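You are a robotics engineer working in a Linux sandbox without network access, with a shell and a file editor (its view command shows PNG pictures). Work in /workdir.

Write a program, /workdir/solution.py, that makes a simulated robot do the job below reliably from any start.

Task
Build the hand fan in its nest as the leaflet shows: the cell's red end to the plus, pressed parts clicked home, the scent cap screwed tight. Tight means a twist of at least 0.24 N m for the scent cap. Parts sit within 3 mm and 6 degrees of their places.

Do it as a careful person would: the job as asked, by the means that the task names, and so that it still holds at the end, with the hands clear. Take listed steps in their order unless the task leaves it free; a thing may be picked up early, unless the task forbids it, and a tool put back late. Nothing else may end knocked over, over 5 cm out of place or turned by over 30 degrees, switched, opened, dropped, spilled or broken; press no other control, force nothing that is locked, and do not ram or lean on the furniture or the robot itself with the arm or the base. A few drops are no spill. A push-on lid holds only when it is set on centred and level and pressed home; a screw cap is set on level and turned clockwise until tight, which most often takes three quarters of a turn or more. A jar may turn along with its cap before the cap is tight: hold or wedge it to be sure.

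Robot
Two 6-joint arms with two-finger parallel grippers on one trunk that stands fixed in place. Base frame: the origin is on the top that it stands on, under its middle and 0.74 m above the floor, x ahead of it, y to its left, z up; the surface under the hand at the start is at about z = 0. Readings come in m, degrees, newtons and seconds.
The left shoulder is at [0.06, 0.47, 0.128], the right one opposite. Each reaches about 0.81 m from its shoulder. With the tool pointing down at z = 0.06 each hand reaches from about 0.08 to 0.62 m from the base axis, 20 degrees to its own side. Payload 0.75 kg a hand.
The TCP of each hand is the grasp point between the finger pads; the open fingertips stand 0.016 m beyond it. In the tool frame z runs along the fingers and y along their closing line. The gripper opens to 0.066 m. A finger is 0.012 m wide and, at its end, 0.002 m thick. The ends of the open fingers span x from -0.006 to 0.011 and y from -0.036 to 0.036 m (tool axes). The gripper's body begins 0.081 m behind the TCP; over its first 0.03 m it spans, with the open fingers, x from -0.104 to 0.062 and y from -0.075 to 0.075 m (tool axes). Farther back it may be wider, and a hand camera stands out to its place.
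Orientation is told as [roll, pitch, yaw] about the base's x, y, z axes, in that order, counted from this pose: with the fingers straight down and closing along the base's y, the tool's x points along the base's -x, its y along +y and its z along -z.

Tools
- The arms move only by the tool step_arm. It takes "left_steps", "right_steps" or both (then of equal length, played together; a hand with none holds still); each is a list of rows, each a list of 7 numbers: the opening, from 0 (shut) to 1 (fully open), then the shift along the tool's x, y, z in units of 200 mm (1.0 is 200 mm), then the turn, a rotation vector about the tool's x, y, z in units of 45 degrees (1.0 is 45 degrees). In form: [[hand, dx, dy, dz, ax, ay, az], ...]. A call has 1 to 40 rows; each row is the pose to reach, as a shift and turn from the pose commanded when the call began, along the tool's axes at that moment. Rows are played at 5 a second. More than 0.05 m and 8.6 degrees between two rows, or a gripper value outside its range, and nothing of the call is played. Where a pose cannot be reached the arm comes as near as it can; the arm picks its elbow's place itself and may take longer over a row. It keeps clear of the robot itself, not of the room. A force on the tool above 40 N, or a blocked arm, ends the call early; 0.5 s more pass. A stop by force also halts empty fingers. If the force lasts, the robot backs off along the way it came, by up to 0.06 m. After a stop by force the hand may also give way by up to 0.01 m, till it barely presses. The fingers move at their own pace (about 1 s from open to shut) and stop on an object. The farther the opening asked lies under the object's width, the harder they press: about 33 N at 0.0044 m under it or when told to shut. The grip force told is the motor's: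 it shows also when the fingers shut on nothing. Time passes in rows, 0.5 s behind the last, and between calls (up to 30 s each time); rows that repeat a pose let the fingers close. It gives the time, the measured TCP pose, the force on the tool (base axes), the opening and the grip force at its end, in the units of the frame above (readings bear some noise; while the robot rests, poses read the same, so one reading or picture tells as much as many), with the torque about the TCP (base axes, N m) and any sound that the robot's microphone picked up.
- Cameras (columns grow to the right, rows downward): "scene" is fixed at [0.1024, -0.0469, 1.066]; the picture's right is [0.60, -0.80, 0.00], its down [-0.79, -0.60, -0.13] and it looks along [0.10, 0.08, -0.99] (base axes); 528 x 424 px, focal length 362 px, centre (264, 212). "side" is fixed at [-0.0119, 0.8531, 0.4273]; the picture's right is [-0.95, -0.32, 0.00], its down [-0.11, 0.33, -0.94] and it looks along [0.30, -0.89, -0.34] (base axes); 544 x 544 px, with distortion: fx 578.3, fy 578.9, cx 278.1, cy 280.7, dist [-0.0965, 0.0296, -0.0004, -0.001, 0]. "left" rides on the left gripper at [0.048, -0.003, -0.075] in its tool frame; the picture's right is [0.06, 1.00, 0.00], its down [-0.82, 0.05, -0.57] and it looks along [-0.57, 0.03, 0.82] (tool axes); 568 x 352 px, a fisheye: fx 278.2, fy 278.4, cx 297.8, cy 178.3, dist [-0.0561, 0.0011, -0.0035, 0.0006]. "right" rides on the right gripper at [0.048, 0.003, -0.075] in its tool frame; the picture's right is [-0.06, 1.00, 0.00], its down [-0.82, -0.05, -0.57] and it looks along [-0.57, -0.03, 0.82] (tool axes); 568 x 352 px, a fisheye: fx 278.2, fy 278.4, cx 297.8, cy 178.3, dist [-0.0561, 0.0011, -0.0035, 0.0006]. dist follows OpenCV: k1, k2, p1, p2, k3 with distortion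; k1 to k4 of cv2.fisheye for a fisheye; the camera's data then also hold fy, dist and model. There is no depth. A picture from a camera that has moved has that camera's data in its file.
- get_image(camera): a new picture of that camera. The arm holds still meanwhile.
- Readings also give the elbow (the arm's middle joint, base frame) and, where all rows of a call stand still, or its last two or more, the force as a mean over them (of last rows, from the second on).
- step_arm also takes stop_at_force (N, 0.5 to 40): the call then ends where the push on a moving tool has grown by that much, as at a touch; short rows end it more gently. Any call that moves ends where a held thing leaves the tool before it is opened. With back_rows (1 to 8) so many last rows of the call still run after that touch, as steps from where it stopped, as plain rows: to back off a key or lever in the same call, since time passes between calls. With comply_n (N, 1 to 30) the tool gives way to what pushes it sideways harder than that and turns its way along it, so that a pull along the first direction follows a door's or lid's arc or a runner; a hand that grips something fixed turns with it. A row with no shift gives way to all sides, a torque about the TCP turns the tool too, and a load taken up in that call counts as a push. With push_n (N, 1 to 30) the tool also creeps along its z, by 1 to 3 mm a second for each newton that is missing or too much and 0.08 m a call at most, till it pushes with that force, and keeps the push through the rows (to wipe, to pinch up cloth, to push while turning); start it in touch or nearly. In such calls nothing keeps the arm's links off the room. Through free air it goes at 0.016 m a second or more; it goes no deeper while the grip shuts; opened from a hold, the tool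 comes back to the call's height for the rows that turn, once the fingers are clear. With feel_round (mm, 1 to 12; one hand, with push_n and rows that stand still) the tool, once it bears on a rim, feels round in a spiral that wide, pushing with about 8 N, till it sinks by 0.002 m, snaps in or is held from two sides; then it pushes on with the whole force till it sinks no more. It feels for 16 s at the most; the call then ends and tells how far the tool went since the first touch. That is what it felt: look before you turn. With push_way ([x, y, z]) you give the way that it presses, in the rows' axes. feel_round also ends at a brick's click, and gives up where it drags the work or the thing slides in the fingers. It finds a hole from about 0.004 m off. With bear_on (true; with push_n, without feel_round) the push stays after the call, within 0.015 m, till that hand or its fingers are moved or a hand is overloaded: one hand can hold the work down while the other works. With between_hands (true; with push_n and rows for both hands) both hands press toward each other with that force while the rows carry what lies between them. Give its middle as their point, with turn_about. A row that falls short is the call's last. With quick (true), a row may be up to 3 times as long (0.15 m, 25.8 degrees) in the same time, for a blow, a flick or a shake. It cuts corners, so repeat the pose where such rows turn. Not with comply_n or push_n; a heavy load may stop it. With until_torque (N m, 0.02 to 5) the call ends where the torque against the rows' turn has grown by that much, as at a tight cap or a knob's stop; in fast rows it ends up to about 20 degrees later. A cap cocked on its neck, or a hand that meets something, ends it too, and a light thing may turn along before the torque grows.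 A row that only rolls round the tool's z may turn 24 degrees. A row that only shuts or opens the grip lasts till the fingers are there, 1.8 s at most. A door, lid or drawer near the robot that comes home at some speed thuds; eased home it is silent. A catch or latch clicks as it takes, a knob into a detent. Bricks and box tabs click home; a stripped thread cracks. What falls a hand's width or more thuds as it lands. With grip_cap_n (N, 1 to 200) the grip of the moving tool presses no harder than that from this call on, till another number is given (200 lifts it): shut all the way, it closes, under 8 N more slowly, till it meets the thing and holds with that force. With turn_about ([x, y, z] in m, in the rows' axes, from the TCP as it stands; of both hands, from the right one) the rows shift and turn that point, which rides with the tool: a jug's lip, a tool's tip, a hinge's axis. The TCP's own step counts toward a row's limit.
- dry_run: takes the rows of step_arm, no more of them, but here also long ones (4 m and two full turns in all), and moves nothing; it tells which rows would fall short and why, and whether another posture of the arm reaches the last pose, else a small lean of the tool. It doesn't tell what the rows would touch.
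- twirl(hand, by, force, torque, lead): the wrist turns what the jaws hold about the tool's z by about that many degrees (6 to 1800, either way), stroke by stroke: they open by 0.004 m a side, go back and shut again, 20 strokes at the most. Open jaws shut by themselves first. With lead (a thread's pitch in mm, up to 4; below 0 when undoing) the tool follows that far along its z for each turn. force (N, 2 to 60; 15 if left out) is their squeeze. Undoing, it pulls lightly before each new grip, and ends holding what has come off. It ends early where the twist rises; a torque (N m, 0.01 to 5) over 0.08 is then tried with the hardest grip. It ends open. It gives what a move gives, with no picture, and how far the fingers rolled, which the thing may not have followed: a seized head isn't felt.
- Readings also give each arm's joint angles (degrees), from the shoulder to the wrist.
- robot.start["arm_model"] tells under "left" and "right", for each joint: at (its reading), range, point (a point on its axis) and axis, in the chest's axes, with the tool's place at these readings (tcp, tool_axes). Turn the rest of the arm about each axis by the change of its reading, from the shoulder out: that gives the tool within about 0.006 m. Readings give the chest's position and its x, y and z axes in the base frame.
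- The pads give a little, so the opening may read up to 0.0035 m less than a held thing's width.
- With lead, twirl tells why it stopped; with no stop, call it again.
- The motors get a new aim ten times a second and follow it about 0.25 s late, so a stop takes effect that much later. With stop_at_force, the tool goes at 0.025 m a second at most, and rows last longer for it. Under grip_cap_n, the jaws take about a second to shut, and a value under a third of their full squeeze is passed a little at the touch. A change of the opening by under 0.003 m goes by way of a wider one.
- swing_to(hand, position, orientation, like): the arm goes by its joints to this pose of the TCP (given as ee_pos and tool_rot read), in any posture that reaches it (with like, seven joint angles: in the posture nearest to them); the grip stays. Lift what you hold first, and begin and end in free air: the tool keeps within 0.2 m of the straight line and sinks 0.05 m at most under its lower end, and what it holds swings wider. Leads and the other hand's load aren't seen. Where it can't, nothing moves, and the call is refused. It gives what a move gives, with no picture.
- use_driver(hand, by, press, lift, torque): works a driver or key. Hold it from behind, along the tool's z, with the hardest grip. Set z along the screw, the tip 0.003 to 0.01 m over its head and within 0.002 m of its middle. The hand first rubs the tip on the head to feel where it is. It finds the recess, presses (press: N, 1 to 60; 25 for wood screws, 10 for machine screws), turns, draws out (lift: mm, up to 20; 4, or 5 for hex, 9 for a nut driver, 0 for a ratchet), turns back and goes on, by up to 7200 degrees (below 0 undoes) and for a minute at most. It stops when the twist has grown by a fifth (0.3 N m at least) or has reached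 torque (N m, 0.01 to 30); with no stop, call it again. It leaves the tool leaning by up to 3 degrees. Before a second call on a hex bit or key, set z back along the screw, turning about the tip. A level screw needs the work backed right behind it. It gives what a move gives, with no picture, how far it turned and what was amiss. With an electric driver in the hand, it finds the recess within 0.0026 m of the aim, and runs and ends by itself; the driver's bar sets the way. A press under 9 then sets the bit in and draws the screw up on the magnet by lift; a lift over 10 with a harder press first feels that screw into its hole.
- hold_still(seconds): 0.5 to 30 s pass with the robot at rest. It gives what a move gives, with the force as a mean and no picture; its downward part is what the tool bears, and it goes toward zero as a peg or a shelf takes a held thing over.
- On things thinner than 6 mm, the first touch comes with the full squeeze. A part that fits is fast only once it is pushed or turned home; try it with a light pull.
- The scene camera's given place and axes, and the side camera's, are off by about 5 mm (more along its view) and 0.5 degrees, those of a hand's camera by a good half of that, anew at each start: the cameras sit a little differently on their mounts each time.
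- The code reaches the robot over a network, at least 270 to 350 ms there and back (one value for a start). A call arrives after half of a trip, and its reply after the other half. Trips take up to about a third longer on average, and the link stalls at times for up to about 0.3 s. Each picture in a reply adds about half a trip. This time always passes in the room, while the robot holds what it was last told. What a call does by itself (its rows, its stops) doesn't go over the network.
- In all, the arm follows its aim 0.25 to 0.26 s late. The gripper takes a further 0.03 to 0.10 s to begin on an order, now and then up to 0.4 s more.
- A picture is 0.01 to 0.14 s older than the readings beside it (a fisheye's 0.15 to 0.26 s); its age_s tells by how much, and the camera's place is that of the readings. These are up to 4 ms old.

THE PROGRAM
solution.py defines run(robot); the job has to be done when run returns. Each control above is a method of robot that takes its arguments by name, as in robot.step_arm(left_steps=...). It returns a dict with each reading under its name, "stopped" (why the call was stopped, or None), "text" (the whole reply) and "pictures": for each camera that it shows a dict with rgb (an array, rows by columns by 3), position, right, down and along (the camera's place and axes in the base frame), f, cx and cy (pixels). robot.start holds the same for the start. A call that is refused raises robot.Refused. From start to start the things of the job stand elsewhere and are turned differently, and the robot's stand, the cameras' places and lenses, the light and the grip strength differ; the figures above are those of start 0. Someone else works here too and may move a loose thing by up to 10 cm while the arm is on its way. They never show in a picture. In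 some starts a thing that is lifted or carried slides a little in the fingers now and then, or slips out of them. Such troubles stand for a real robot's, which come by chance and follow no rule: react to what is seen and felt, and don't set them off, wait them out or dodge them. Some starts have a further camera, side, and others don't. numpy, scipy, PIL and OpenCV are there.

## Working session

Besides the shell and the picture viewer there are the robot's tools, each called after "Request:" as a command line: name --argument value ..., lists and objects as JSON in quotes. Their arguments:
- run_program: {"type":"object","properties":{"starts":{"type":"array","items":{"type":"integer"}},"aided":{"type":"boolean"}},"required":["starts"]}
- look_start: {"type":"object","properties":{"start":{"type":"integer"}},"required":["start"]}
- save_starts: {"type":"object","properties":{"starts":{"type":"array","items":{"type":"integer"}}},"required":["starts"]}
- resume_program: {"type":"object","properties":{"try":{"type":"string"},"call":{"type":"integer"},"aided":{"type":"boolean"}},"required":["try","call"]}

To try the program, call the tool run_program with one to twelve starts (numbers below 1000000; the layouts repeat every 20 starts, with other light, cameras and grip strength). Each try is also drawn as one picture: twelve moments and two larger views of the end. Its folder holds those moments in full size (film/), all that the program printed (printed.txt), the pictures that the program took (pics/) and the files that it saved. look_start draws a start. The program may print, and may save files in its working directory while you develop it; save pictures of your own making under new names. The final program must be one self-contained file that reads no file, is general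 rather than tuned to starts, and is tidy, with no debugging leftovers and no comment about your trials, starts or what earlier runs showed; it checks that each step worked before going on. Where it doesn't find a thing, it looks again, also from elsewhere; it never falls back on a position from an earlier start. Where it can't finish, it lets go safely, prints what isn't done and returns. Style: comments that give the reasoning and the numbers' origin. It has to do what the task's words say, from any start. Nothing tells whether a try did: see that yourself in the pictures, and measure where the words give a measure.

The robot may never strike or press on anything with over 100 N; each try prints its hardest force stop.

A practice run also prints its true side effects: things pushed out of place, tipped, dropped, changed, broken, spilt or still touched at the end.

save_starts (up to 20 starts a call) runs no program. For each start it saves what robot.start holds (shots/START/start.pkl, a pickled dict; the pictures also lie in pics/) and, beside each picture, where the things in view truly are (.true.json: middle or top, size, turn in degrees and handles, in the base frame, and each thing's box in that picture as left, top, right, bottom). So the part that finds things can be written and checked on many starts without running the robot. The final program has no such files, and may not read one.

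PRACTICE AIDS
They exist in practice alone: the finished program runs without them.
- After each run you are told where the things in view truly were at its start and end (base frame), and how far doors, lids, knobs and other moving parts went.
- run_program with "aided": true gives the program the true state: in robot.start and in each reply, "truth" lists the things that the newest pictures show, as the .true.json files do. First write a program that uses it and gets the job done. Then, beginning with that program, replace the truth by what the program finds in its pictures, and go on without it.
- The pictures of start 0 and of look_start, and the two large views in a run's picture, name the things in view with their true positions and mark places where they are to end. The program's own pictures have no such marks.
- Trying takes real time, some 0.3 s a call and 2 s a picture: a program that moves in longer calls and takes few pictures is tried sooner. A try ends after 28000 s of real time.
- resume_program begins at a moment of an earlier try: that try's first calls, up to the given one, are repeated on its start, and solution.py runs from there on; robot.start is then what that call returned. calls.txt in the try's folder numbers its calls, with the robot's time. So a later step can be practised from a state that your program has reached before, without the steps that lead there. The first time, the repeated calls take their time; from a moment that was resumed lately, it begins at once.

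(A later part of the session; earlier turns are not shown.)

```bash
cd /workdir && cat src/10_geo.py src/20_shape.py src/25_parts.py src/27_catalogue.py
```

```text
import itertools

import cv2
import numpy as np
from scipy.optimize import least_squares
from scipy.spatial.transform import Rotation

DEG = np.pi / 180
DOWN = np.diag([-1.0, 1.0, -1.0])  # the tool's axes at orientation [0, 0, 0]


# --------------------------------------------------------------------------------------
# Rigid motions. A pose is a 4 x 4 matrix, a twist is [shift, rotation vector].
# --------------------------------------------------------------------------------------

def pose(rotation=np.eye(3), place=(0, 0, 0)):
    result = np.eye(4)
    result[:3, :3] = rotation
    result[:3, 3] = place
    return result


def inverse(t):
    return pose(t[:3, :3].T, -t[:3, :3].T @ t[:3, 3])


def rotation_of(vector):
    return cv2.Rodrigues(np.asarray(vector, float))[0]


def vector_of(rotation):
    return Rotation.from_matrix(rotation).as_rotvec()


def from_twist(twist):
    return pose(rotation_of(twist[3:]), twist[:3])


def to_twist(t):
    return np.r_[t[:3, 3], vector_of(t[:3, :3])]


def apply(t, points):
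    return np.asarray(points, float) @ t[:3, :3].T + t[:3, 3]


def level(x=0.0, y=0.0, z=0.0, yaw=0.0):
    return pose(rotation_of([0, 0, yaw]), [x, y, z])


def shifted(t, x=0.0, y=0.0, z=0.0):
    return level(x, y, z) @ t


def yaw_of(t):
    return np.arctan2(t[1, 0] - t[0, 1], t[0, 0] + t[1, 1])


def tilt_of(t):
    return np.arccos(np.clip(t[2, 2], -1, 1))


def wrapped(angle):
    return (angle + np.pi) % (2 * np.pi) - np.pi


def pointing(yaw, lean):
    """Tool rotation with the closing line level and the fingers leaning toward `yaw`."""
    return rotation_of([0, 0, yaw]) @ rotation_of([0, -lean, 0]) @ DOWN


def adjoint(t):
    """Matrix that carries a small twist from the frame t into t's parent frame."""
    rotation = t[:3, :3]
    lever = np.cross(t[:3, 3], rotation.T).T
    return np.block([[rotation, lever], [np.zeros((3, 3)), rotation]])


def spread(across, up, tilt, yaw):
    """Covariance of a pose in its own frame, from deviations in mm and degrees."""
    return np.diag(np.array([across, across, up, tilt * DEG, tilt * DEG, yaw * DEG]) ** 2)


def nearest_rotation(matrix):
    u, _, vt = np.linalg.svd(np.asarray(matrix, float))
    return u @ vt


def unit(vectors):
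    return vectors / (np.linalg.norm(vectors, axis=-1, keepdims=True) + 1e-12)


# --------------------------------------------------------------------------------------
# Shapes: the edges by which a thing is measured, and the solids that hide edges and
# that the hand must keep clear of.
# --------------------------------------------------------------------------------------

class Shape:
    """Edges carry a sign: +1 where the face on their left is the brighter, 0 if unknown."""

    def __init__(self):
        self.edges = np.zeros((0, 7))  # point, direction, sign
        self.drums = []                # (frame, radius, z0, z1): outlines depend on the view
        self.solids = []               # (frame, kind, sizes)
        self.box_of = (0,)             # number of solids, and their bounds

    def curve(self, points, sign=0):
        points = np.asarray(points, float)
        middles = (points[1:] + points[:-1]) / 2
        rows = np.c_[middles, unit(np.diff(points, axis=0)), np.full(len(middles), sign)]
        self.edges = np.vstack([self.edges, rows])
        return self

    def line(self, a, b, sign=0, step=2.0):
        count = int(np.linalg.norm(np.subtract(b, a)) / step + 1.37)
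        return self.curve(np.linspace(a, b, count + 1), sign)

    def oblong(self, x0, x1, y0, y1, z, sign=0, step=2.0):
        corners = [(x0, y0, z), (x1, y0, z), (x1, y1, z), (x0, y1, z)]
        for a, b in zip(corners, corners[1:] + corners[:1]):
            self.line(a, b, sign, step)
        return self

    def ring(self, radius, z, sign=0, at=(0, 0), step=2.0, arc=(0, 360)):
        count = max(8, int(radius * (arc[1] - arc[0]) * DEG / step + 0.37))
        angles = (arc[0] + (arc[1] - arc[0]) * (np.arange(count) + 0.5) / count) * DEG
        c, s, zero = np.cos(angles), np.sin(angles), np.zeros(count)
        rows = np.c_[at[0] + radius * c, at[1] + radius * s, zero + z, -s, c, zero, zero + sign]
        self.edges = np.vstack([self.edges, rows])
        return self

    def box(self, x0, x1, y0, y1, z0, z1):
        low, high = np.minimum((x0, y0, z0), (x1, y1, z1)), np.maximum((x0, y0, z0), (x1, y1, z1))
        self.solids.append((np.eye(4), "box", (low, high)))
        return self

    def tube(self, inner, outer, z0, z1, at=(0, 0), outline=False):
        self.solids.append((level(*at), "tube", (inner, outer, z0, z1)))
        if outline:
            self.drums.append((level(*at), outer, z0, z1))
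        return self

    def add(self, other, place=np.eye(4), edges=True):
        if edges:
            e = other.edges
            moved = np.c_[apply(place, e[:, :3]), e[:, 3:6] @ place[:3, :3].T, e[:, 6]]
            self.edges = np.vstack([self.edges, moved])
            self.drums += [(place @ frame, *rest) for frame, *rest in other.drums]
        self.solids += [(place @ frame, *rest) for frame, *rest in other.solids]
        return self

    def edges_from(self, eye):
        """All edges, with the two outlines of each drum as they appear from `eye`."""
        rows = [self.edges]
        for frame, radius, z0, z1 in self.drums:
            x, y, _ = apply(inverse(frame), eye)
            half = np.arccos(min(1.0, radius / max(np.hypot(x, y), 1e-6)))
            count = int((z1 - z0) / 1.5 + 1.37)
            heights = z0 + (z1 - z0) * (np.arange(count) + 0.5) / count
            for angle in np.arctan2(y, x) + np.array([half, -half]):
                points = np.c_[np.tile(radius * np.array([np.cos(angle), np.sin(angle)]),
                                       (count, 1)), heights]
                rows.append(np.c_[apply(frame, points), np.tile(frame[:3, 2], (count, 1)),
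                                  np.zeros(count)])
        return np.vstack(rows)

    def hides(self, points, eye):
        """Which points lie behind a solid. Solids are shrunk so as not to hide their own edges."""
        hidden, skin = np.zeros(len(points), bool), 0.25
        for frame, kind, sizes in self.solids:
            back = inverse(frame)
            start = apply(back, points)
            way = apply(back, eye) - start
            way[np.abs(way) < 1e-9] = 1e-9
            if kind == "box":
                a, b = (sizes[0] + skin - start) / way, (sizes[1] - skin - start) / way
                enter, leave = np.minimum(a, b).max(1), np.maximum(a, b).min(1)
                hidden |= np.maximum(enter, 0) < np.minimum(leave, 1)
                continue
            inner, outer, z0, z1 = sizes
            a, b = (z0 + skin - start[:, 2]) / way[:, 2], (z1 - skin - start[:, 2]) / way[:, 2]
            speed = (way[:, :2] ** 2).sum(1)
            nearest = -(start[:, :2] * way[:, :2]).sum(1) / speed
            miss = ((start[:, :2] + nearest[:, None] * way[:, :2]) ** 2).sum(1)
            chord = np.sqrt(np.maximum((outer - skin) ** 2 - miss, 0) / speed)
            enter = np.maximum.reduce([np.minimum(a, b), nearest - chord, 0 * a])
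            leave = np.minimum.reduce([np.maximum(a, b), nearest + chord, 0 * a + 1])
            bore = np.sqrt(np.maximum((inner + skin * (inner > 0)) ** 2 - miss, 0) / speed)
            hidden |= (enter < leave) & ((enter < nearest - bore) | (leave > nearest + bore))
        return hidden

    def bounds(self):
        """Opposite corners of a box around all solids."""
        if self.box_of[0] != len(self.solids):
            corners = []
            for frame, kind, sizes in self.solids:
                low, high = sizes if kind == "box" else ((-sizes[1], -sizes[1], sizes[2]),
                                                         (sizes[1], sizes[1], sizes[3]))
                corners += list(apply(frame, list(itertools.product(*zip(low, high)))))
            self.box_of = len(self.solids), np.min(corners, 0), np.max(corners, 0)
        return self.box_of[1:]

    def distance(self, points):
        """Distance from each point to the nearest solid; below 0 inside one."""
        least = np.full(len(points), np.inf)
        for frame, kind, sizes in self.solids:
            p = apply(inverse(frame), points)
            if kind == "box":
                out = np.maximum(sizes[0] - p, p - sizes[1])
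            else:
                inner, outer, z0, z1 = sizes
                r = np.hypot(p[:, 0], p[:, 1])
                out = np.c_[np.maximum(r - outer, inner - r if inner else -np.inf),
                            np.maximum(z0 - p[:, 2], p[:, 2] - z1)]
            least = np.minimum(least, np.linalg.norm(np.maximum(out, 0), axis=1)
                               + np.minimum(out.max(1), 0))
        return least


# The sizes below were measured in close-ups of the parts from several sides. Each part's
# origin is on the table under it; the shell's and the nest's is the middle of the head,
# with the handle along -x.

def nest_shape():
    s = Shape().oblong(-150.8, 52.2, -52.2, 52.2, 8.6, step=4).box(-150.8, 52.2, -52.2, 52.2, 0, 8.6)
    s.ring(42.3, 17.3, step=3).ring(35.2, 17.3, step=3).tube(35.2, 42.3, 8.6, 17.3)
    s.box(-128.7, -108.4, -22, 22, 8.6, 23)
    for side in (1, -1):
        s.line((-128.7, side * 28.2, 32.2), (-108.4, side * 28.2, 32.2))
        s.box(-128.7, -108.4, side * 22, side * 28.2, 8.6, 32.2)
    for x in (-128.7, -108.4):
        s.line((x, -20, 23), (x, 20, 23))
    return s


def shell_shape():
    s = Shape().ring(35.1, 34, 1, arc=(-140, 140)).ring(31.95, 34, -1).ring(35.1, 1.4, step=3)
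    s.tube(31.95, 35.1, 0, 34, outline=True).tube(0, 32, 0, 4)
    s.ring(16.65, 13, 1).ring(11.9, 13, -1).tube(12.3, 16.6, 4, 13)            # motor seat
    s.line((-37.5, 21, 34), (-37.5, -21, 34), 1).box(-37.5, -32, -21, 21, 14, 34)  # neck
    s.line((-140, 21, 30.2), (-140, -21, 30.2), 1).line((-137.7, 18.8, 30.2), (-137.7, -18.8, 30.2), -1)
    s.box(-140, -137.7, -21, 21, 17, 30.2).box(-140, -37.5, -19, 19, 14, 16.8)
    for side in (1, -1):
        s.line((-40, side * 21.1, 30.2), (-140, side * 21.1, 30.2), side)
        s.line((-40, side * 18.8, 30.2), (-137.7, side * 18.8, 30.2), -side)
        s.line((-40, side * 21.1, 17.9), (-140, side * 21.1, 17.9), step=4)
        s.box(-140, -37.5, side * 18.8, side * 21.1, 17.9, 30.2)
        s.tube(0, 2.8, 17, 25, at=(-47, side * 11)).tube(0, 1.5, 25, 31, at=(-47, side * 11))
        for x in (-126, -90):                                                  # cell cradles
            s.oblong(x, x + 4.2, *sorted((side * 9.65, side * 12.15)), 27.1, 1)
            s.box(x, x + 4.2, side * 9.65, side * 12.15, 17, 27.1)
    s.ring(8.55, 17.9, 1, at=(-56, 0)).ring(5.05, 17.9, -1, at=(-56, 0))        # key hole
    s.oblong(-70, -66.9, -13, 13, 25.05, 1).box(-70, -66.9, -13, 13, 17, 25)    # board rib
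    for x0, x1 in ((-133.8, -132), (-80.9, -78.05)):                           # contacts
        s.oblong(x0, x1, -5.1, 5.1, 29.6).box(x0, x1, -5.1, 5.1, 17, 29.6)
    return s


def motor_shape():
    s = Shape().ring(12, 15.4, step=1.2).ring(12, 0.6).tube(0, 12, 0, 15.4, outline=True)
    return s.ring(3.6, 16.6, step=1.2).tube(0, 3.6, 15.4, 16.6).tube(0, 1.25, 16.6, 27, outline=True)


def impeller_shape():
    s = Shape().ring(11.7, 15.6, 1, step=1.5).tube(0, 11.7, 0, 15.6)
    t = np.linspace(0, 1, 9)[:, None]
    parabola = np.hstack([(1 - t) * (1 - 2 * t), 4 * t * (1 - t), t * (2 * t - 1)])
    # A blade's high edge, tip and low edge, each through three (radius, degrees, z) points.
    outline = ([(13, -1.1, 9.4), (19.4, 1.9, 9.3), (25.85, 12.5, 9.5)],
               [(25.85, 12.5, 9.5), (28.7, -15.6, 7.2), (26.15, -43.7, 2.5)],
               [(26.15, -43.7, 2.5), (19.6, -47.5, 2.5), (13, -49.6, 2.4)])
    for blade, points in itertools.product(range(5), outline):
        radius, angle, z = (parabola @ points).T
        angle = (angle + 72 * blade) * DEG
        s.curve(np.c_[radius * np.cos(angle), radius * np.sin(angle), z - 0.4], -1)
    return s


def key_shape():
    s = Shape().ring(7.5, 12.8, 1, step=1).ring(7.5, 7, step=1).tube(0, 7.5, 7, 12.8, outline=True)
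    return s.ring(4.6, 0, step=1).tube(0, 4.6, 0, 7, outline=True)


def board_shape():
    s = Shape().oblong(-13.9, 14.05, -15, 15, 2.2, step=1.5).box(-14, 14, -15, 15, 0, 2.2)
    s.oblong(-6.35, 6.35, -6.35, 6.35, 11.2, step=1.5).box(-6.35, 6.35, -6.35, 6.35, 2, 11.2)
    s.tube(0, 3.7, 11.2, 19.4, outline=True).tube(0, 2.75, 19.4, 26.5, outline=True)
    s.ring(2.75, 26.5, step=1.2).ring(3.7, 19.4, step=1.2)
    for y in (-11, 11):
        s.oblong(7.2, 10.8, y - 1.8, y + 1.8, 2.2, -1, step=1.2)
    return s.oblong(-13, -8, -13, -4, 6, 1, step=1.5).box(-13, -8, -13, -4, 2, 6)  # plug


def cell_shape():
    """The red end points along +x."""
    s = Shape().tube(0, 9, -24.6, 23.7, outline=True)
    for z in (-24.6, 15.7, 23.7):
        s.ring(9, z, step=1.2)
    return Shape().add(s, pose(rotation_of([0, 90 * DEG, 0]), [0, 0, 9]))


def cover_shape():
    s = Shape().oblong(-51, 51, -20.9, 20.9, 5.6).box(-51, 51, -20.9, 20.9, 5.6, 15.2)
    s.box(-49.3, 50.3, -18.5, 18.5, 15, 19).box(-48, 48, -18.5, 18.5, 0, 6)
    s.oblong(29.2, 37.8, -4.3, 4.3, 19, -1, step=1)
    s.line((-49.3, 18.5, 19), (-49.3, -18.5, 19), 1).line((50.3, -18.5, 19), (50.3, 18.5, 19), 1)
    for side in (1, -1):
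        s.line((51, side * 20.9, 15.2), (-51, side * 20.9, 15.2), side, step=3)
        s.line((51, side * 18.55, 19), (-51, side * 18.55, 19), side, step=3)
    return s


def grille_shape():
    s = Shape().ring(35.1, 16.1, 1).ring(30, 16.1, -1).ring(35.1, 6.1)
    s.tube(30, 35.1, 6.1, 16.1, outline=True).tube(29, 31.5, 0, 6.1)
    s.ring(15.1, 24.6, 1).tube(0, 15.1, 14, 24.6, outline=True)
    return s.ring(11.55, 29, 1).ring(9.4, 29, -1).tube(9.4, 11.55, 24.6, 29)


def disc_shape(radius, low, high, sign):
    s = Shape().ring(radius, high, sign, step=1.2).ring(radius, low, step=1.5)
    return s.tube(0, radius, 0, high, outline=True)



class Part:
    """A part of the fan: how it looks, where it is held, and where it goes."""

    def __init__(self, name, shape, seat, entry, grip, width, grip_yaws=None, looks=0):
        self.name, self.shape = name, shape
        self.seat = level(seat[0], 0, seat[1])  # its pose in the shell's frame when it is home
        self.entry = entry                      # how far above the seat it first can touch
        self.grip = np.array([grip[0], 0, grip[1]])  # where the fingertips go
        self.width = width
        self.round = grip_yaws is None          # it may be held and seated at any turn
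        self.grip_yaws = np.radians(range(0, 360, 20) if self.round else grip_yaws)
        self.looks = looks                      # turns in a circle that look alike; 0 for any
        self.place = None                       # where it lies on the bench
        self.fitted = False
        edges = shape.edges_from(np.array([1e3, 0, 0]))[:, :3]
        self.points = edges[::len(edges) // 80 + 1]
        self.top = edges[:, 2].max()
        self.radius = np.hypot(edges[:, 0], edges[:, 1]).max()

    def yaws(self, step):
        """The turns to try when looking for it."""
        return np.radians(np.arange(0, 360 / self.looks, step) if self.looks else [0])

    def grasp(self, yaw, lean):
        """The tool's pose in the part's frame. A leaning fingertip's corner dips by 5 mm sin."""
        rotation = pointing(yaw, lean)
        return pose(rotation, self.grip + (0, 0, 5 * abs(np.sin(lean))) - rotation @ FINGERTIP)


def parts_of_the_fan():
    """In the leaflet's order."""
    return [
        Part("front shell", shell_shape(), (0, 0), 10, (-52, 20), 42, (0, 180), 1),
        Part("motor", motor_shape(), (0, 6.4), 7, (0, 10), 24),
        Part("five-blade impeller", impeller_shape(), (0, 24.5), 10, (0, 10), 23.4, looks=5),
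        Part("power key", key_shape(), (-56, 12), 7, (0, 9), 15),
        Part("speed board", board_shape(), (-56, 25), 6, (0, 5), 12.7, (0, 90, 180, 270), 1),
        Part("short cell", cell_shape(), (-106, 19), 10, (0, 7), 18, (0, 180), 1),
        Part("handle cover", cover_shape(), (-89.5, 24.4), 9, (0, 8), 42, (0, 180), 1),
        Part("speed wheel", disc_shape(9, 0.8, 10.3, 0), (-56, 44.5), 7, (0, 4), 18),
        Part("back grille", grille_shape(), (0, 28), 6, (0, 18), 30),
        Part("scent pad", disc_shape(8.5, 0.8, 9.3, 0), (0, 52), 5, (0, 5.5), 17),
        Part("scent cap", disc_shape(15, 1, 12, 0), (0, 52.6), 9, (0, 5), 30),
    ]
```

```bash
cd /workdir && cat src/30_vision.py src/40_arm.py src/50_hand.py
```

```text
# --------------------------------------------------------------------------------------
# Pictures, and fitting a shape's edges to them.
# --------------------------------------------------------------------------------------

class Lens:
    """OpenCV's fisheye or radial model, as the picture's data name it."""

    def __init__(self, picture):
        self.focal = np.array([picture["f"], picture.get("fy", picture["f"])], float)
        self.centre = np.array([picture["cx"], picture["cy"]], float)
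        self.fisheye = picture.get("model") == "fisheye"
        self.k = np.array(picture.get("dist", np.zeros(5)), float)

    def project(self, points):
        x, y, z, k = points[..., 0], points[..., 1], points[..., 2], self.k
        if self.fisheye:
            r = np.hypot(x, y) + 1e-9
            angle = np.minimum(np.arctan2(r, z), 1.5)
            a2 = angle * angle
            gain = angle * (1 + a2 * (k[0] + a2 * (k[1] + a2 * (k[2] + a2 * k[3])))) / r
        else:
            z = np.maximum(z, 1.0)
            r2 = np.minimum((x * x + y * y) / (z * z), 1.5)
            gain = (1 + r2 * (k[0] + r2 * (k[1] + r2 * k[4]))) / z
        return np.stack([x * gain, y * gain], -1) * self.focal + self.centre


def sample(image, pixels, mode=cv2.INTER_LINEAR):
    """The image's values at an array of (column, row) places; 0 outside it."""
    flat = np.asarray(pixels, np.float32).reshape(-1, 2)
    padded = np.zeros((-(-max(len(flat), 1) // 1024) * 1024, 2), np.float32)
    padded[:len(flat)] = flat
    values = cv2.remap(image, padded.reshape(-1, 1024, 2), None, mode)
    return values.reshape((-1,) + image.shape[2:])[:len(flat)].reshape(
        pixels.shape[:-1] + image.shape[2:])


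class Fit:
    """A pose found in a picture, its covariance, and how well the edges bear it out."""

    def __init__(self, place, covariance, support, count):
        self.place, self.covariance, self.support, self.count = place, covariance, support, count


class View:
    """One picture. Poses handed to its methods are those of a shape in the camera's frame."""

    def __init__(self, picture, camera):
        self.lens = Lens(picture)
        self.camera = camera  # the camera's pose in the base frame
        self.rgb = np.asarray(picture["rgb"])[..., :3]
        self.image = cv2.GaussianBlur(self.rgb.astype(np.float32), (0, 0), 0.6)
        self.usable = np.zeros(self.rgb.shape[:2], np.uint8)
        self.usable[3:-3, 3:-3] = 1

    def shows(self, points):
        pixels = self.lens.project(points)
        return (sample(self.usable, pixels, cv2.INTER_NEAREST) > 0) & (points[..., 2] > 10)

    def visible_edges(self, shape, place, screens=()):
        """The shape's edges that neither it nor the (shape, pose) pairs in `screens` hide."""
        eye = inverse(place)[:3, 3]
        edges = shape.edges_from(eye)
        edges = edges[self.shows(apply(place, edges[:, :3]))]
        edges = edges[~shape.hides(edges[:, :3], eye)]
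        for other, other_place in screens:
            back = inverse(other_place)
            edges = edges[~other.hides(apply(back @ place, edges[:, :3]), back[:3, 3])]
        return edges

    def trace(self, edges, place):
        """Pixels of the edges, and unit normals that point to each edge's left face."""
        points = apply(place, edges[:, :3])
        pixels = self.lens.project(points)
        along = unit(self.lens.project(points + 0.1 * edges[:, 3:6] @ place[:3, :3].T) - pixels)
        return pixels, np.c_[along[:, 1], -along[:, 0]]

    def steps(self, pixels, normals, signs, reach):
        """Offset and height of the best colour step within `reach` px along each normal."""
        offsets = np.arange(-reach - 1, reach + 1.01, 0.5)
        line = pixels[:, None] + normals[:, None] * offsets[:, None]
        along = normals[:, None, ::-1] * (1.2, -1.2)
        profile = sum(sample(self.image, line + k * along) for k in (-1, 0, 1)) / 3
        slope = profile[:, 2:] - profile[:, :-2]
        height = np.linalg.norm(slope, axis=2) / np.sqrt(3)
        offsets, middle = offsets[2:-2], height[:, 1:-1]
        merit = np.sqrt(middle) * np.exp(-0.5 * (offsets / (0.7 * reach)) ** 2)
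        merit *= (middle >= height[:, 2:]) & (middle > height[:, :-2])
        merit *= slope[:, 1:-1].sum(2) * signs[:, None] >= 0
        best, rows = merit.argmax(1), np.arange(len(pixels))
        a, b, c = (height[rows, best + k] for k in range(3))
        peak = np.clip(0.25 * (a - c) / np.minimum(a - 2 * b + c, -1e-6), -0.25, 0.25)
        return offsets[best] + peak, np.where(merit.max(1) > 0, b, 0)

    def refine(self, shape, place, prior, covariance, screens=(), reaches=(5, 4, 3, 2, 2)):
        """Gauss-Newton fit of the edges from `place` on, held by a Gaussian prior."""
        stiffness = np.linalg.inv(covariance)
        edges = self.visible_edges(shape, place, screens)
        if len(edges) < 8:
            return Fit(prior, covariance, 0.0, len(edges))
        for reach in reaches:
            pixels, normals = self.trace(edges, place)
            offsets, heights = self.steps(pixels, normals, edges[:, 6], reach)
            found = pixels + normals * offsets[:, None]
            # Steps under 2.5 grey levels are grain; from 12 on a step counts in full.
            trust = np.clip((heights - 2.5) / 9.5, 0, 1)
            scale = max(0.4, reach / 5)
            for _ in range(3):
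                points = apply(place, edges[:, :3])
                pixels = self.lens.project(points)
                error = ((found - pixels) * normals).sum(1)
                slide = np.stack([((self.lens.project(points + 0.01 * axis) - pixels)
                                   * normals).sum(1) / 0.01 for axis in place[:3, :3].T], 1)
                jacobian = np.c_[slide, np.cross(edges[:, :3], slide)]
                # Neighbouring samples share their errors, hence twice the scale as deviation.
                weight = trust / (1 + (error / scale) ** 2) / (2 * scale) ** 2
                normal = jacobian.T @ (jacobian * weight[:, None]) + stiffness
                pull = jacobian.T @ (weight * error) - stiffness @ to_twist(inverse(prior) @ place)
                place = place @ from_twist(np.linalg.solve(normal, pull))
        support = np.mean((np.abs(error) < 0.9) & (heights > 4))
        return Fit(place, np.linalg.inv(normal), support, len(edges))

    def search(self, shape, place, reach, yaws=(0.0,), screens=(), keep=3):
        """The level shifts (within `reach` mm) and turns of `place` that meet the most edges."""
        blurred = cv2.GaussianBlur(self.image, (0, 0), 1.1)
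        gradient = np.dstack([cv2.Sobel(blurred, cv2.CV_32F, 1, 0) / 8,
                              cv2.Sobel(blurred, cv2.CV_32F, 0, 1) / 8])
        pitch = 2.0 * np.linalg.norm(place[:3, 3]) / self.lens.focal[0]  # 2 px on the shape
        line = np.arange(-(reach // pitch), reach // pitch + 1) * pitch
        shifts = np.array([(x, y, 0) for x in line for y in line])
        results = []
        for yaw in yaws:
            turned = place @ level(yaw=yaw)
            edges = self.visible_edges(shape, turned, screens)
            if len(edges) < 8:
                continue
            edges = edges[::len(edges) // 120 + 1]
            _, normals = self.trace(edges, turned)
            pixels = self.lens.project(apply(turned, edges[:, :3])
                                       + (shifts @ place[:3, :3].T)[:, None])
            slope = (sample(gradient[..., :3].copy(), pixels) * normals[:, :1]
                     + sample(gradient[..., 3:].copy(), pixels) * normals[:, 1:])
            height = np.linalg.norm(slope, axis=2) * (slope.sum(2) * edges[:, 6] >= 0)
            merit = (height / (height + 10)).mean(1).reshape(len(line), -1).astype(np.float32)
            peaks = np.flatnonzero(merit >= cv2.dilate(merit, np.ones((3, 3))))
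            for index in peaks[np.argsort(-merit.flat[peaks])[:keep]]:
                results.append((merit.flat[index], place @ level(*shifts[index], yaw)))
        return [found for _, found in sorted(results, key=lambda r: -r[0])[:keep]]


# --------------------------------------------------------------------------------------
# The arm. All motion is planned in joint angles, where sag and friction are simple.
# --------------------------------------------------------------------------------------

FULL_OPENING = 66.0
FINGERTIP = np.array([3.8, 0.0, 16.0])  # middle of the two fingertips in the tool frame
# N mm of torque for each radian between a joint and its command, from pressing on the table.
JOINT_STIFFNESS = np.array([200e3, 200e3, 220e3, 60e3, 68e3, 17e3])


class Interrupted(Exception):
    """A move ended early, or the arm is not where it was sent."""


class Chain:
    """Forward and inverse kinematics from the robot's own arm model."""

    JOINTS = [0, 1, 3, 4, 5, 6]  # the third of the seven listed joints is a dummy

    def __init__(self, model, chest):
        self.home = np.radians(model["at"])[self.JOINTS]
        self.limits = np.radians(model["range"])[self.JOINTS]
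        self.points = apply(chest, 1000 * np.array(model["point"])[self.JOINTS])
        self.axes = unit(np.array(model["axis"])[self.JOINTS]) @ chest[:3, :3].T
        self.tool = chest @ pose(nearest_rotation(np.transpose(model["tool_axes"])),
                                 1000 * np.array(model["tcp"]))
        self.shoulder = self.points[1]

    def frames(self, q):
        """The tool's pose, and each joint's axis and a point on it."""
        rotation, shift = np.eye(3), np.zeros(3)
        axes, points = np.empty((6, 3)), np.empty((6, 3))
        for k in range(6):
            axes[k], points[k] = rotation @ self.axes[k], rotation @ self.points[k] + shift
            rotation = rotation @ rotation_of(self.axes[k] * (q[k] - self.home[k]))
            shift = points[k] - rotation @ self.points[k]
        return pose(rotation, shift) @ self.tool, axes, points

    def forward(self, q):
        return self.frames(q)[0]

    def jacobian(self, q):
        tool, axes, points = self.frames(q)
        return tool, np.vstack([np.cross(axes, tool[:3, 3] - points).T, axes.T])

    def solve(self, goal, q):
        """The joint angles for `goal` that are reached from q; None if there are none."""
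        q = np.array(q, float)
        scale = np.array([1, 1, 1, 200, 200, 200])
        for _ in range(25):
            tool, jacobian = self.jacobian(q)
            error = scale * np.r_[goal[:3, 3] - tool[:3, 3],
                                  vector_of(goal[:3, :3] @ tool[:3, :3].T)]
            if np.abs(error).max() < 0.005:
                return q
            jacobian = jacobian * scale[:, None]
            step = np.linalg.solve(jacobian.T @ jacobian + 4 * np.eye(6), jacobian.T @ error)
            q += step * min(1.0, 0.5 / np.abs(step).max())
            q[2] = max(q[2], 2 * DEG)  # the elbow bends one way only
        return None


class Arm:
    """`q` are the joint angles as the motors read them; the links stand at q + `zero_error`."""

    def __init__(self, robot, side):
        self.robot, self.side = robot, side
        self.sign = 1 if side == "left" else -1
        start = robot.start
        chest = pose(nearest_rotation(np.transpose(start["chest axes"])),
                     1000 * np.array(start["chest position"]))
        self.chain = Chain(start["arm_model"][side], chest)
        self.zero_error = np.zeros(6)
        self.mount = None          # the camera's pose in the tool frame
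        self.opening = FULL_OPENING
        self.learnt = np.zeros((6, 2))  # what the model lacks of each joint's sag and friction
        self.doubt = np.tile(np.diag([0.2 * DEG, 0.15 * DEG]) ** 2, (6, 1, 1))
        self.bearing = np.zeros(6)      # the share of the command that presses down
        self.heard = []
        self.read(start)
        self.command, self.in_step = self.q.copy(), False

    # ---- state

    def read(self, reply):
        side = self.side
        rotation = Rotation.from_euler("xyz", reply[side + "_tool_rot"], degrees=True).as_matrix()
        reading = pose(rotation @ DOWN, 1000 * np.array(reply[side + "_ee_pos"]))
        # Joints (to 0.1 degrees) and pose (to 0.1 mm and degrees) together give q more finely.
        q = np.radians(reply[side + "_joint angles"])[Chain.JOINTS]
        tool, jacobian = self.chain.jacobian(q)
        error = np.r_[reading[:3, 3] - tool[:3, 3], vector_of(reading[:3, :3] @ tool[:3, :3].T)]
        weighted = jacobian.T * np.repeat([1, 1 / DEG ** 2], 3)
        self.q = q + np.linalg.solve(weighted @ jacobian + np.eye(6) / DEG ** 2, weighted @ error)
        self.force = np.array(reply.get(side + "_mean force", reply[side + "_force"]))
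        self.torque = np.array(reply[side + "_torque"])
        self.width = 1000 * reply[side + "_width"]
        self.squeeze = reply[side + "_grasp_force"]
        self.heard += [line[7:] for line in reply["text"].splitlines() if line.startswith("heard: ")]
        self.reply = reply

    def tool(self, q=None):
        return self.chain.forward((self.q if q is None else q) + self.zero_error)

    def reach(self, goal, q):
        """Joint angles for a pose, in the posture of q; None if out of range."""
        q = self.chain.solve(goal, q + self.zero_error)
        if q is None or (q < self.chain.limits[:, 0] + 5 * DEG).any() or (
                q > self.chain.limits[:, 1] - 5 * DEG).any():
            return None
        return q - self.zero_error

    def near(self, goal, q=None):
        q = self.reach(goal, self.q if q is None else q)
        if q is None:
            raise Interrupted("a pose is out of reach")
        return q

    def posture(self, goal):
        """Joint angles for a pose with the elbow up and the wrist down; None if out of range."""
        wrist = goal[:3, 3] - 200 * goal[:3, 2] - self.chain.shoulder  # 200 mm behind the TCP
        if np.linalg.norm(wrist) > 600:
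            return None
        home, q = self.chain.tool, self.chain.home.copy()
        reach = home[:3, 3] - self.chain.shoulder
        swing = wrapped(np.arctan2(wrist[1], wrist[0]) - np.arctan2(reach[1], reach[0]))
        q[0] += swing * np.sign(self.chain.axes[0, 2])
        roll = yaw_of(goal @ pose(DOWN)) - yaw_of(home @ pose(DOWN)) - swing
        q[5] = wrapped(q[5] + roll * np.sign(self.chain.axes[5, 2]))
        q = self.chain.solve(goal, q)
        if q is None:
            return None
        q[5] = wrapped(q[5])
        room = np.minimum(q - self.chain.limits[:, 0], self.chain.limits[:, 1] - q)
        return q - self.zero_error if room.min() > 12 * DEG and q[4] > 12 * DEG else None

    # ---- sag and friction

    def lead(self, q, way):
        """How far the command must lie beyond q for joints that come from the side `way`."""
        tool, _, points = self.chain.frames(q)
        out = np.linalg.norm((tool[:3, 3] - points[1])[:2])
        # Measured in free air: the shoulder's sag and friction grow with the reach.
        sag = np.array([0, -0.0029 * (out - 90), -0.5, 0, 0, 0])
        friction = np.array([0.22, 0.15 - 0.35 * sag[1], 0.3, 0.2, 0.1, 0.35])
        return sag * DEG + self.learnt[:, 0] + way * np.maximum(friction * DEG + self.learnt[:, 1], 0)

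    def learn(self, miss, way, travel):
        """Kalman update after a free move: friction stays, the sag changes with the posture."""
        for k in np.flatnonzero(travel > 0.1 * DEG):
            doubt, row = self.doubt[k], np.array([1, way[k]])
            doubt[0, 0] += (0.02 * DEG + 0.004 * travel.max()) ** 2
            gain = doubt @ row / (row @ doubt @ row + (0.13 * DEG) ** 2)
            self.learnt[k] += gain * miss[k]
            doubt -= np.outer(gain, row @ doubt)

    def send(self, commands, openings=None, **options):
        """Play joint commands as rows, at most 40 to a call."""
        openings = [self.opening] * len(commands) if openings is None else openings
        for first in range(0, len(commands), 40):
            back, rows = inverse(self.chain.forward(self.command)), []
            for command, opening in list(zip(commands, openings))[first:first + 40]:
                twist = to_twist(back @ self.chain.forward(command))
                rows.append([float(np.clip(opening / FULL_OPENING, 0, 1)),
                             *(twist[:3] / 200).tolist(), *(twist[3:] / (45 * DEG)).tolist()])
            reply = self.robot.step_arm(**{self.side + "_steps": rows}, **options)
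            self.read(reply)
            self.command, self.opening = np.array(command), opening
            if reply["stopped"]:
                self.command, self.in_step = self.q.copy(), False
                raise Interrupted(reply["stopped"])

    def follow(self, path, force=None, **options):
        """Go through joint angles, each joint's command leading it by its sag and friction.

        Near or in touch, give a force: the tool then also bears straight down with so many N.
        """
        before, command = self.q, self.command - self.bearing
        self.bearing = -(force or 0) * self.chain.jacobian(path[-1])[1][2] / JOINT_STIFFNESS
        anchor, way, commands = before.copy(), np.zeros(6), []
        for q in path:
            moves = np.abs(q - anchor) > 0.04 * DEG  # the others keep their command, and so stay
            way[moves], anchor[moves] = np.sign(q - anchor)[moves], q[moves]
            command = np.where(moves, q + self.lead(q, way), command)
            commands.append(command + self.bearing)
        self.send(self.spaced(commands), **options)
        miss = path[-1] - self.q
        if force is None:
            if np.abs(miss).max() > 2.5 * DEG:
                self.in_step = False
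                raise Interrupted("the arm did not get where it was sent")
            self.learn(miss, way, np.abs(self.q - before))

    def spaced(self, commands, shift=42.0, turn=7.5 * DEG):
        """The commands, with more put between them where a row would be too long."""
        rows, last = [], self.command
        for command in commands:
            count = 1
            while True:
                steps = np.linspace(last, command, count + 1)
                poses = [self.chain.forward(step) for step in steps]
                twists = np.array([to_twist(inverse(a) @ b) for a, b in zip(poses, poses[1:])])
                excess = max(np.linalg.norm(twists[:, :3], axis=1).max() / shift,
                             np.linalg.norm(twists[:, 3:], axis=1).max() / turn)
                if excess <= 1:
                    break
                count = max(count + 1, int(count * excess))
            rows += list(steps[1:])
            last = command
        return rows

    # ---- moves

    def swing(self, q):
        """Go by the robot's own joint move, after which the commanded pose is known again."""
        command = q + self.lead(q, np.sign(q - self.q))
        goal = self.chain.forward(command)
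        angles = Rotation.from_matrix(goal[:3, :3] @ DOWN).as_euler("xyz", degrees=True)
        self.read(self.robot.swing_to(
            hand=self.side, position=(goal[:3, 3] / 1000).tolist(), orientation=angles.tolist(),
            like=np.degrees(np.insert(command, 2, 0)).tolist()))
        self.command, self.in_step = command, not self.reply["stopped"]
        if not self.in_step:
            self.command = self.q.copy()
            raise Interrupted(self.reply["stopped"])

    def straight(self, goal, step=12.0):
        """Joint angles along the straight line from the tool to `goal`."""
        start = self.tool()
        shift, turn = goal[:3, 3] - start[:3, 3], vector_of(goal[:3, :3] @ start[:3, :3].T)
        count = int(max(np.linalg.norm(shift) / step, np.linalg.norm(turn) / (6 * DEG))) + 1
        path = [self.q]
        for part in np.arange(1, count + 1) / count:
            path.append(self.near(pose(rotation_of(turn * part) @ start[:3, :3],
                                       start[:3, 3] + shift * part), path[-1]))
        return path[1:]

    def slide(self, goal, force=None):
        self.follow(self.straight(goal), force)

    def miss(self, goal, point=FINGERTIP):
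        return apply(goal, point) - apply(self.tool(), point)

    def settle(self, goal, across, up, point=FINGERTIP, tries=6):
        """Creep up on a pose: each move ends about 0.5 mm off, but the reading tells where."""
        for _ in range(tries):
            miss = self.miss(goal, point)
            turn = np.linalg.norm(vector_of(goal[:3, :3] @ self.tool()[:3, :3].T))
            if np.hypot(miss[0], miss[1]) < across and abs(miss[2]) < up and turn < 0.8 * DEG:
                return True
            self.slide(goal)
        return False

    def jaws(self, opening, **options):
        self.send([self.command] * 2, [opening] * 2, **options)

    def rest(self):
        """Let the arm come to rest: a hand camera's picture is up to 0.26 s old."""
        self.send([self.command])


# --------------------------------------------------------------------------------------
# The hand: how it looks to its own camera, and the room it takes up.
# --------------------------------------------------------------------------------------

# One finger of the shut gripper in the tool frame, from its outline in the hand cameras.
TIP_NEAR, TIP_FAR, ROOT_FAR = (8.7, -0.15, 16), (-1.1, -0.15, 16), (-21.6, 5.55, -40)
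TIP_BACK, MIDDLE_BACK = (8.7, 1.85, 16), (14.85, 15.3, -15)
FINGER_OUTLINE = [TIP_NEAR, TIP_FAR, ROOT_FAR, (-32, 8, -66), (-30, 50, -75), (20, 90, -75),
                  (28, 34, -52), (27, 29, -47), (19, 24, -36), TIP_BACK, TIP_NEAR]


def both_fingers(points, width):
    points = np.asarray(points, float) + (0, width / 2, 0)
    return points, points * (1, -1, 1)


def finger_shape(width):
    shape = Shape()
    for a, b in ((TIP_NEAR, TIP_FAR), (TIP_FAR, ROOT_FAR), (TIP_BACK, MIDDLE_BACK)):
        for points in both_fingers(np.linspace(a, b, 21)[1:-1], width):
            shape.curve(points)
    return shape


def mask_fingers(view, mount, width):
    outline = np.vstack([np.linspace(a, b, 8) for a, b in zip(FINGER_OUTLINE, FINGER_OUTLINE[1:])])
    mask = np.zeros_like(view.usable)
    for points in both_fingers(outline, width):
        pixels = view.lens.project(apply(inverse(mount), points))
        cv2.fillPoly(mask, [np.round(pixels).astype(np.int32)], 1)
    view.usable[cv2.dilate(mask, np.ones((7, 7), np.uint8)) > 0] = 0


def hand_points(width):
    """Points on the surface of the fingers, and of the gripper's body with its camera."""
    sections = ((16, -2.0, 9.5, 0, 2.2), (-15, -13, 15, 3, 15.3), (-45, -24, 27, 6, 29))
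    corners = np.array([[(x, y, z) for x in (x0, (x0 + x1) / 2, x1) for y in (y0, y1)]
                        for z, x0, x1, y0, y1 in sections])
    finger = np.vstack([np.linspace(corners[0], corners[1], 9),
                        np.linspace(corners[1], corners[2], 4)[1:]]).reshape(-1, 3)
    body = [(x, y, z) for x in (-104, -50, 0, 62) for y in (-75, -37, 0, 37, 75)
            for z in (-81, -111)]
    camera = [(x, y, -62) for x in (35, 66) for y in (-22, 22)]
    return np.vstack(both_fingers(finger, width)), np.array(body + camera, float)


def take_picture(arm):
    arm.rest()
    picture = arm.robot.get_image(camera=arm.side)["pictures"][arm.side]
    if arm.mount is None:  # the picture's data tell the mount as it was drawn up
        axes = np.transpose([picture["right"], picture["down"], picture["along"]])
        arm.mount = inverse(arm.chain.forward(arm.q)) @ pose(
            nearest_rotation(axes), 1000 * np.array(picture["position"]))
    view = View(picture, arm.tool() @ arm.mount)
    rows, columns = np.indices(view.usable.shape)
    middle = np.array(view.usable.shape) / 2
    view.usable[np.hypot(rows - middle[0], columns - middle[1]) > 262] = 0  # the lens's rim
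    return view


def look(arm):
    view = take_picture(arm)
    mask_fingers(view, arm.mount, arm.width)
    return view


def calibrate_camera(arm):
    """The camera sits a few mm off its mount; the fingers' outlines tell how."""
    place = None
    for opening in (12.0, 38.0, FULL_OPENING):
        arm.jaws(opening)
        view, fingers = take_picture(arm), finger_shape(arm.width)
        if place is None:
            place = inverse(arm.mount)
            carry = adjoint(arm.mount)
            covariance = carry @ spread(3, 3, 0.25, 0.25) @ carry.T
            starts = [found for z in (-6, -3, 0, 3, 6)
                      for found in view.search(fingers, place @ level(z=z), 8, keep=1)]
        fit = max((view.refine(fingers, start, place, covariance, reaches=(4, 3, 2, 2))
                   for start in starts), key=lambda f: f.support)
        place, covariance, starts = fit.place, fit.covariance, [fit.place]
    arm.mount = inverse(place)
    return fit.support
```

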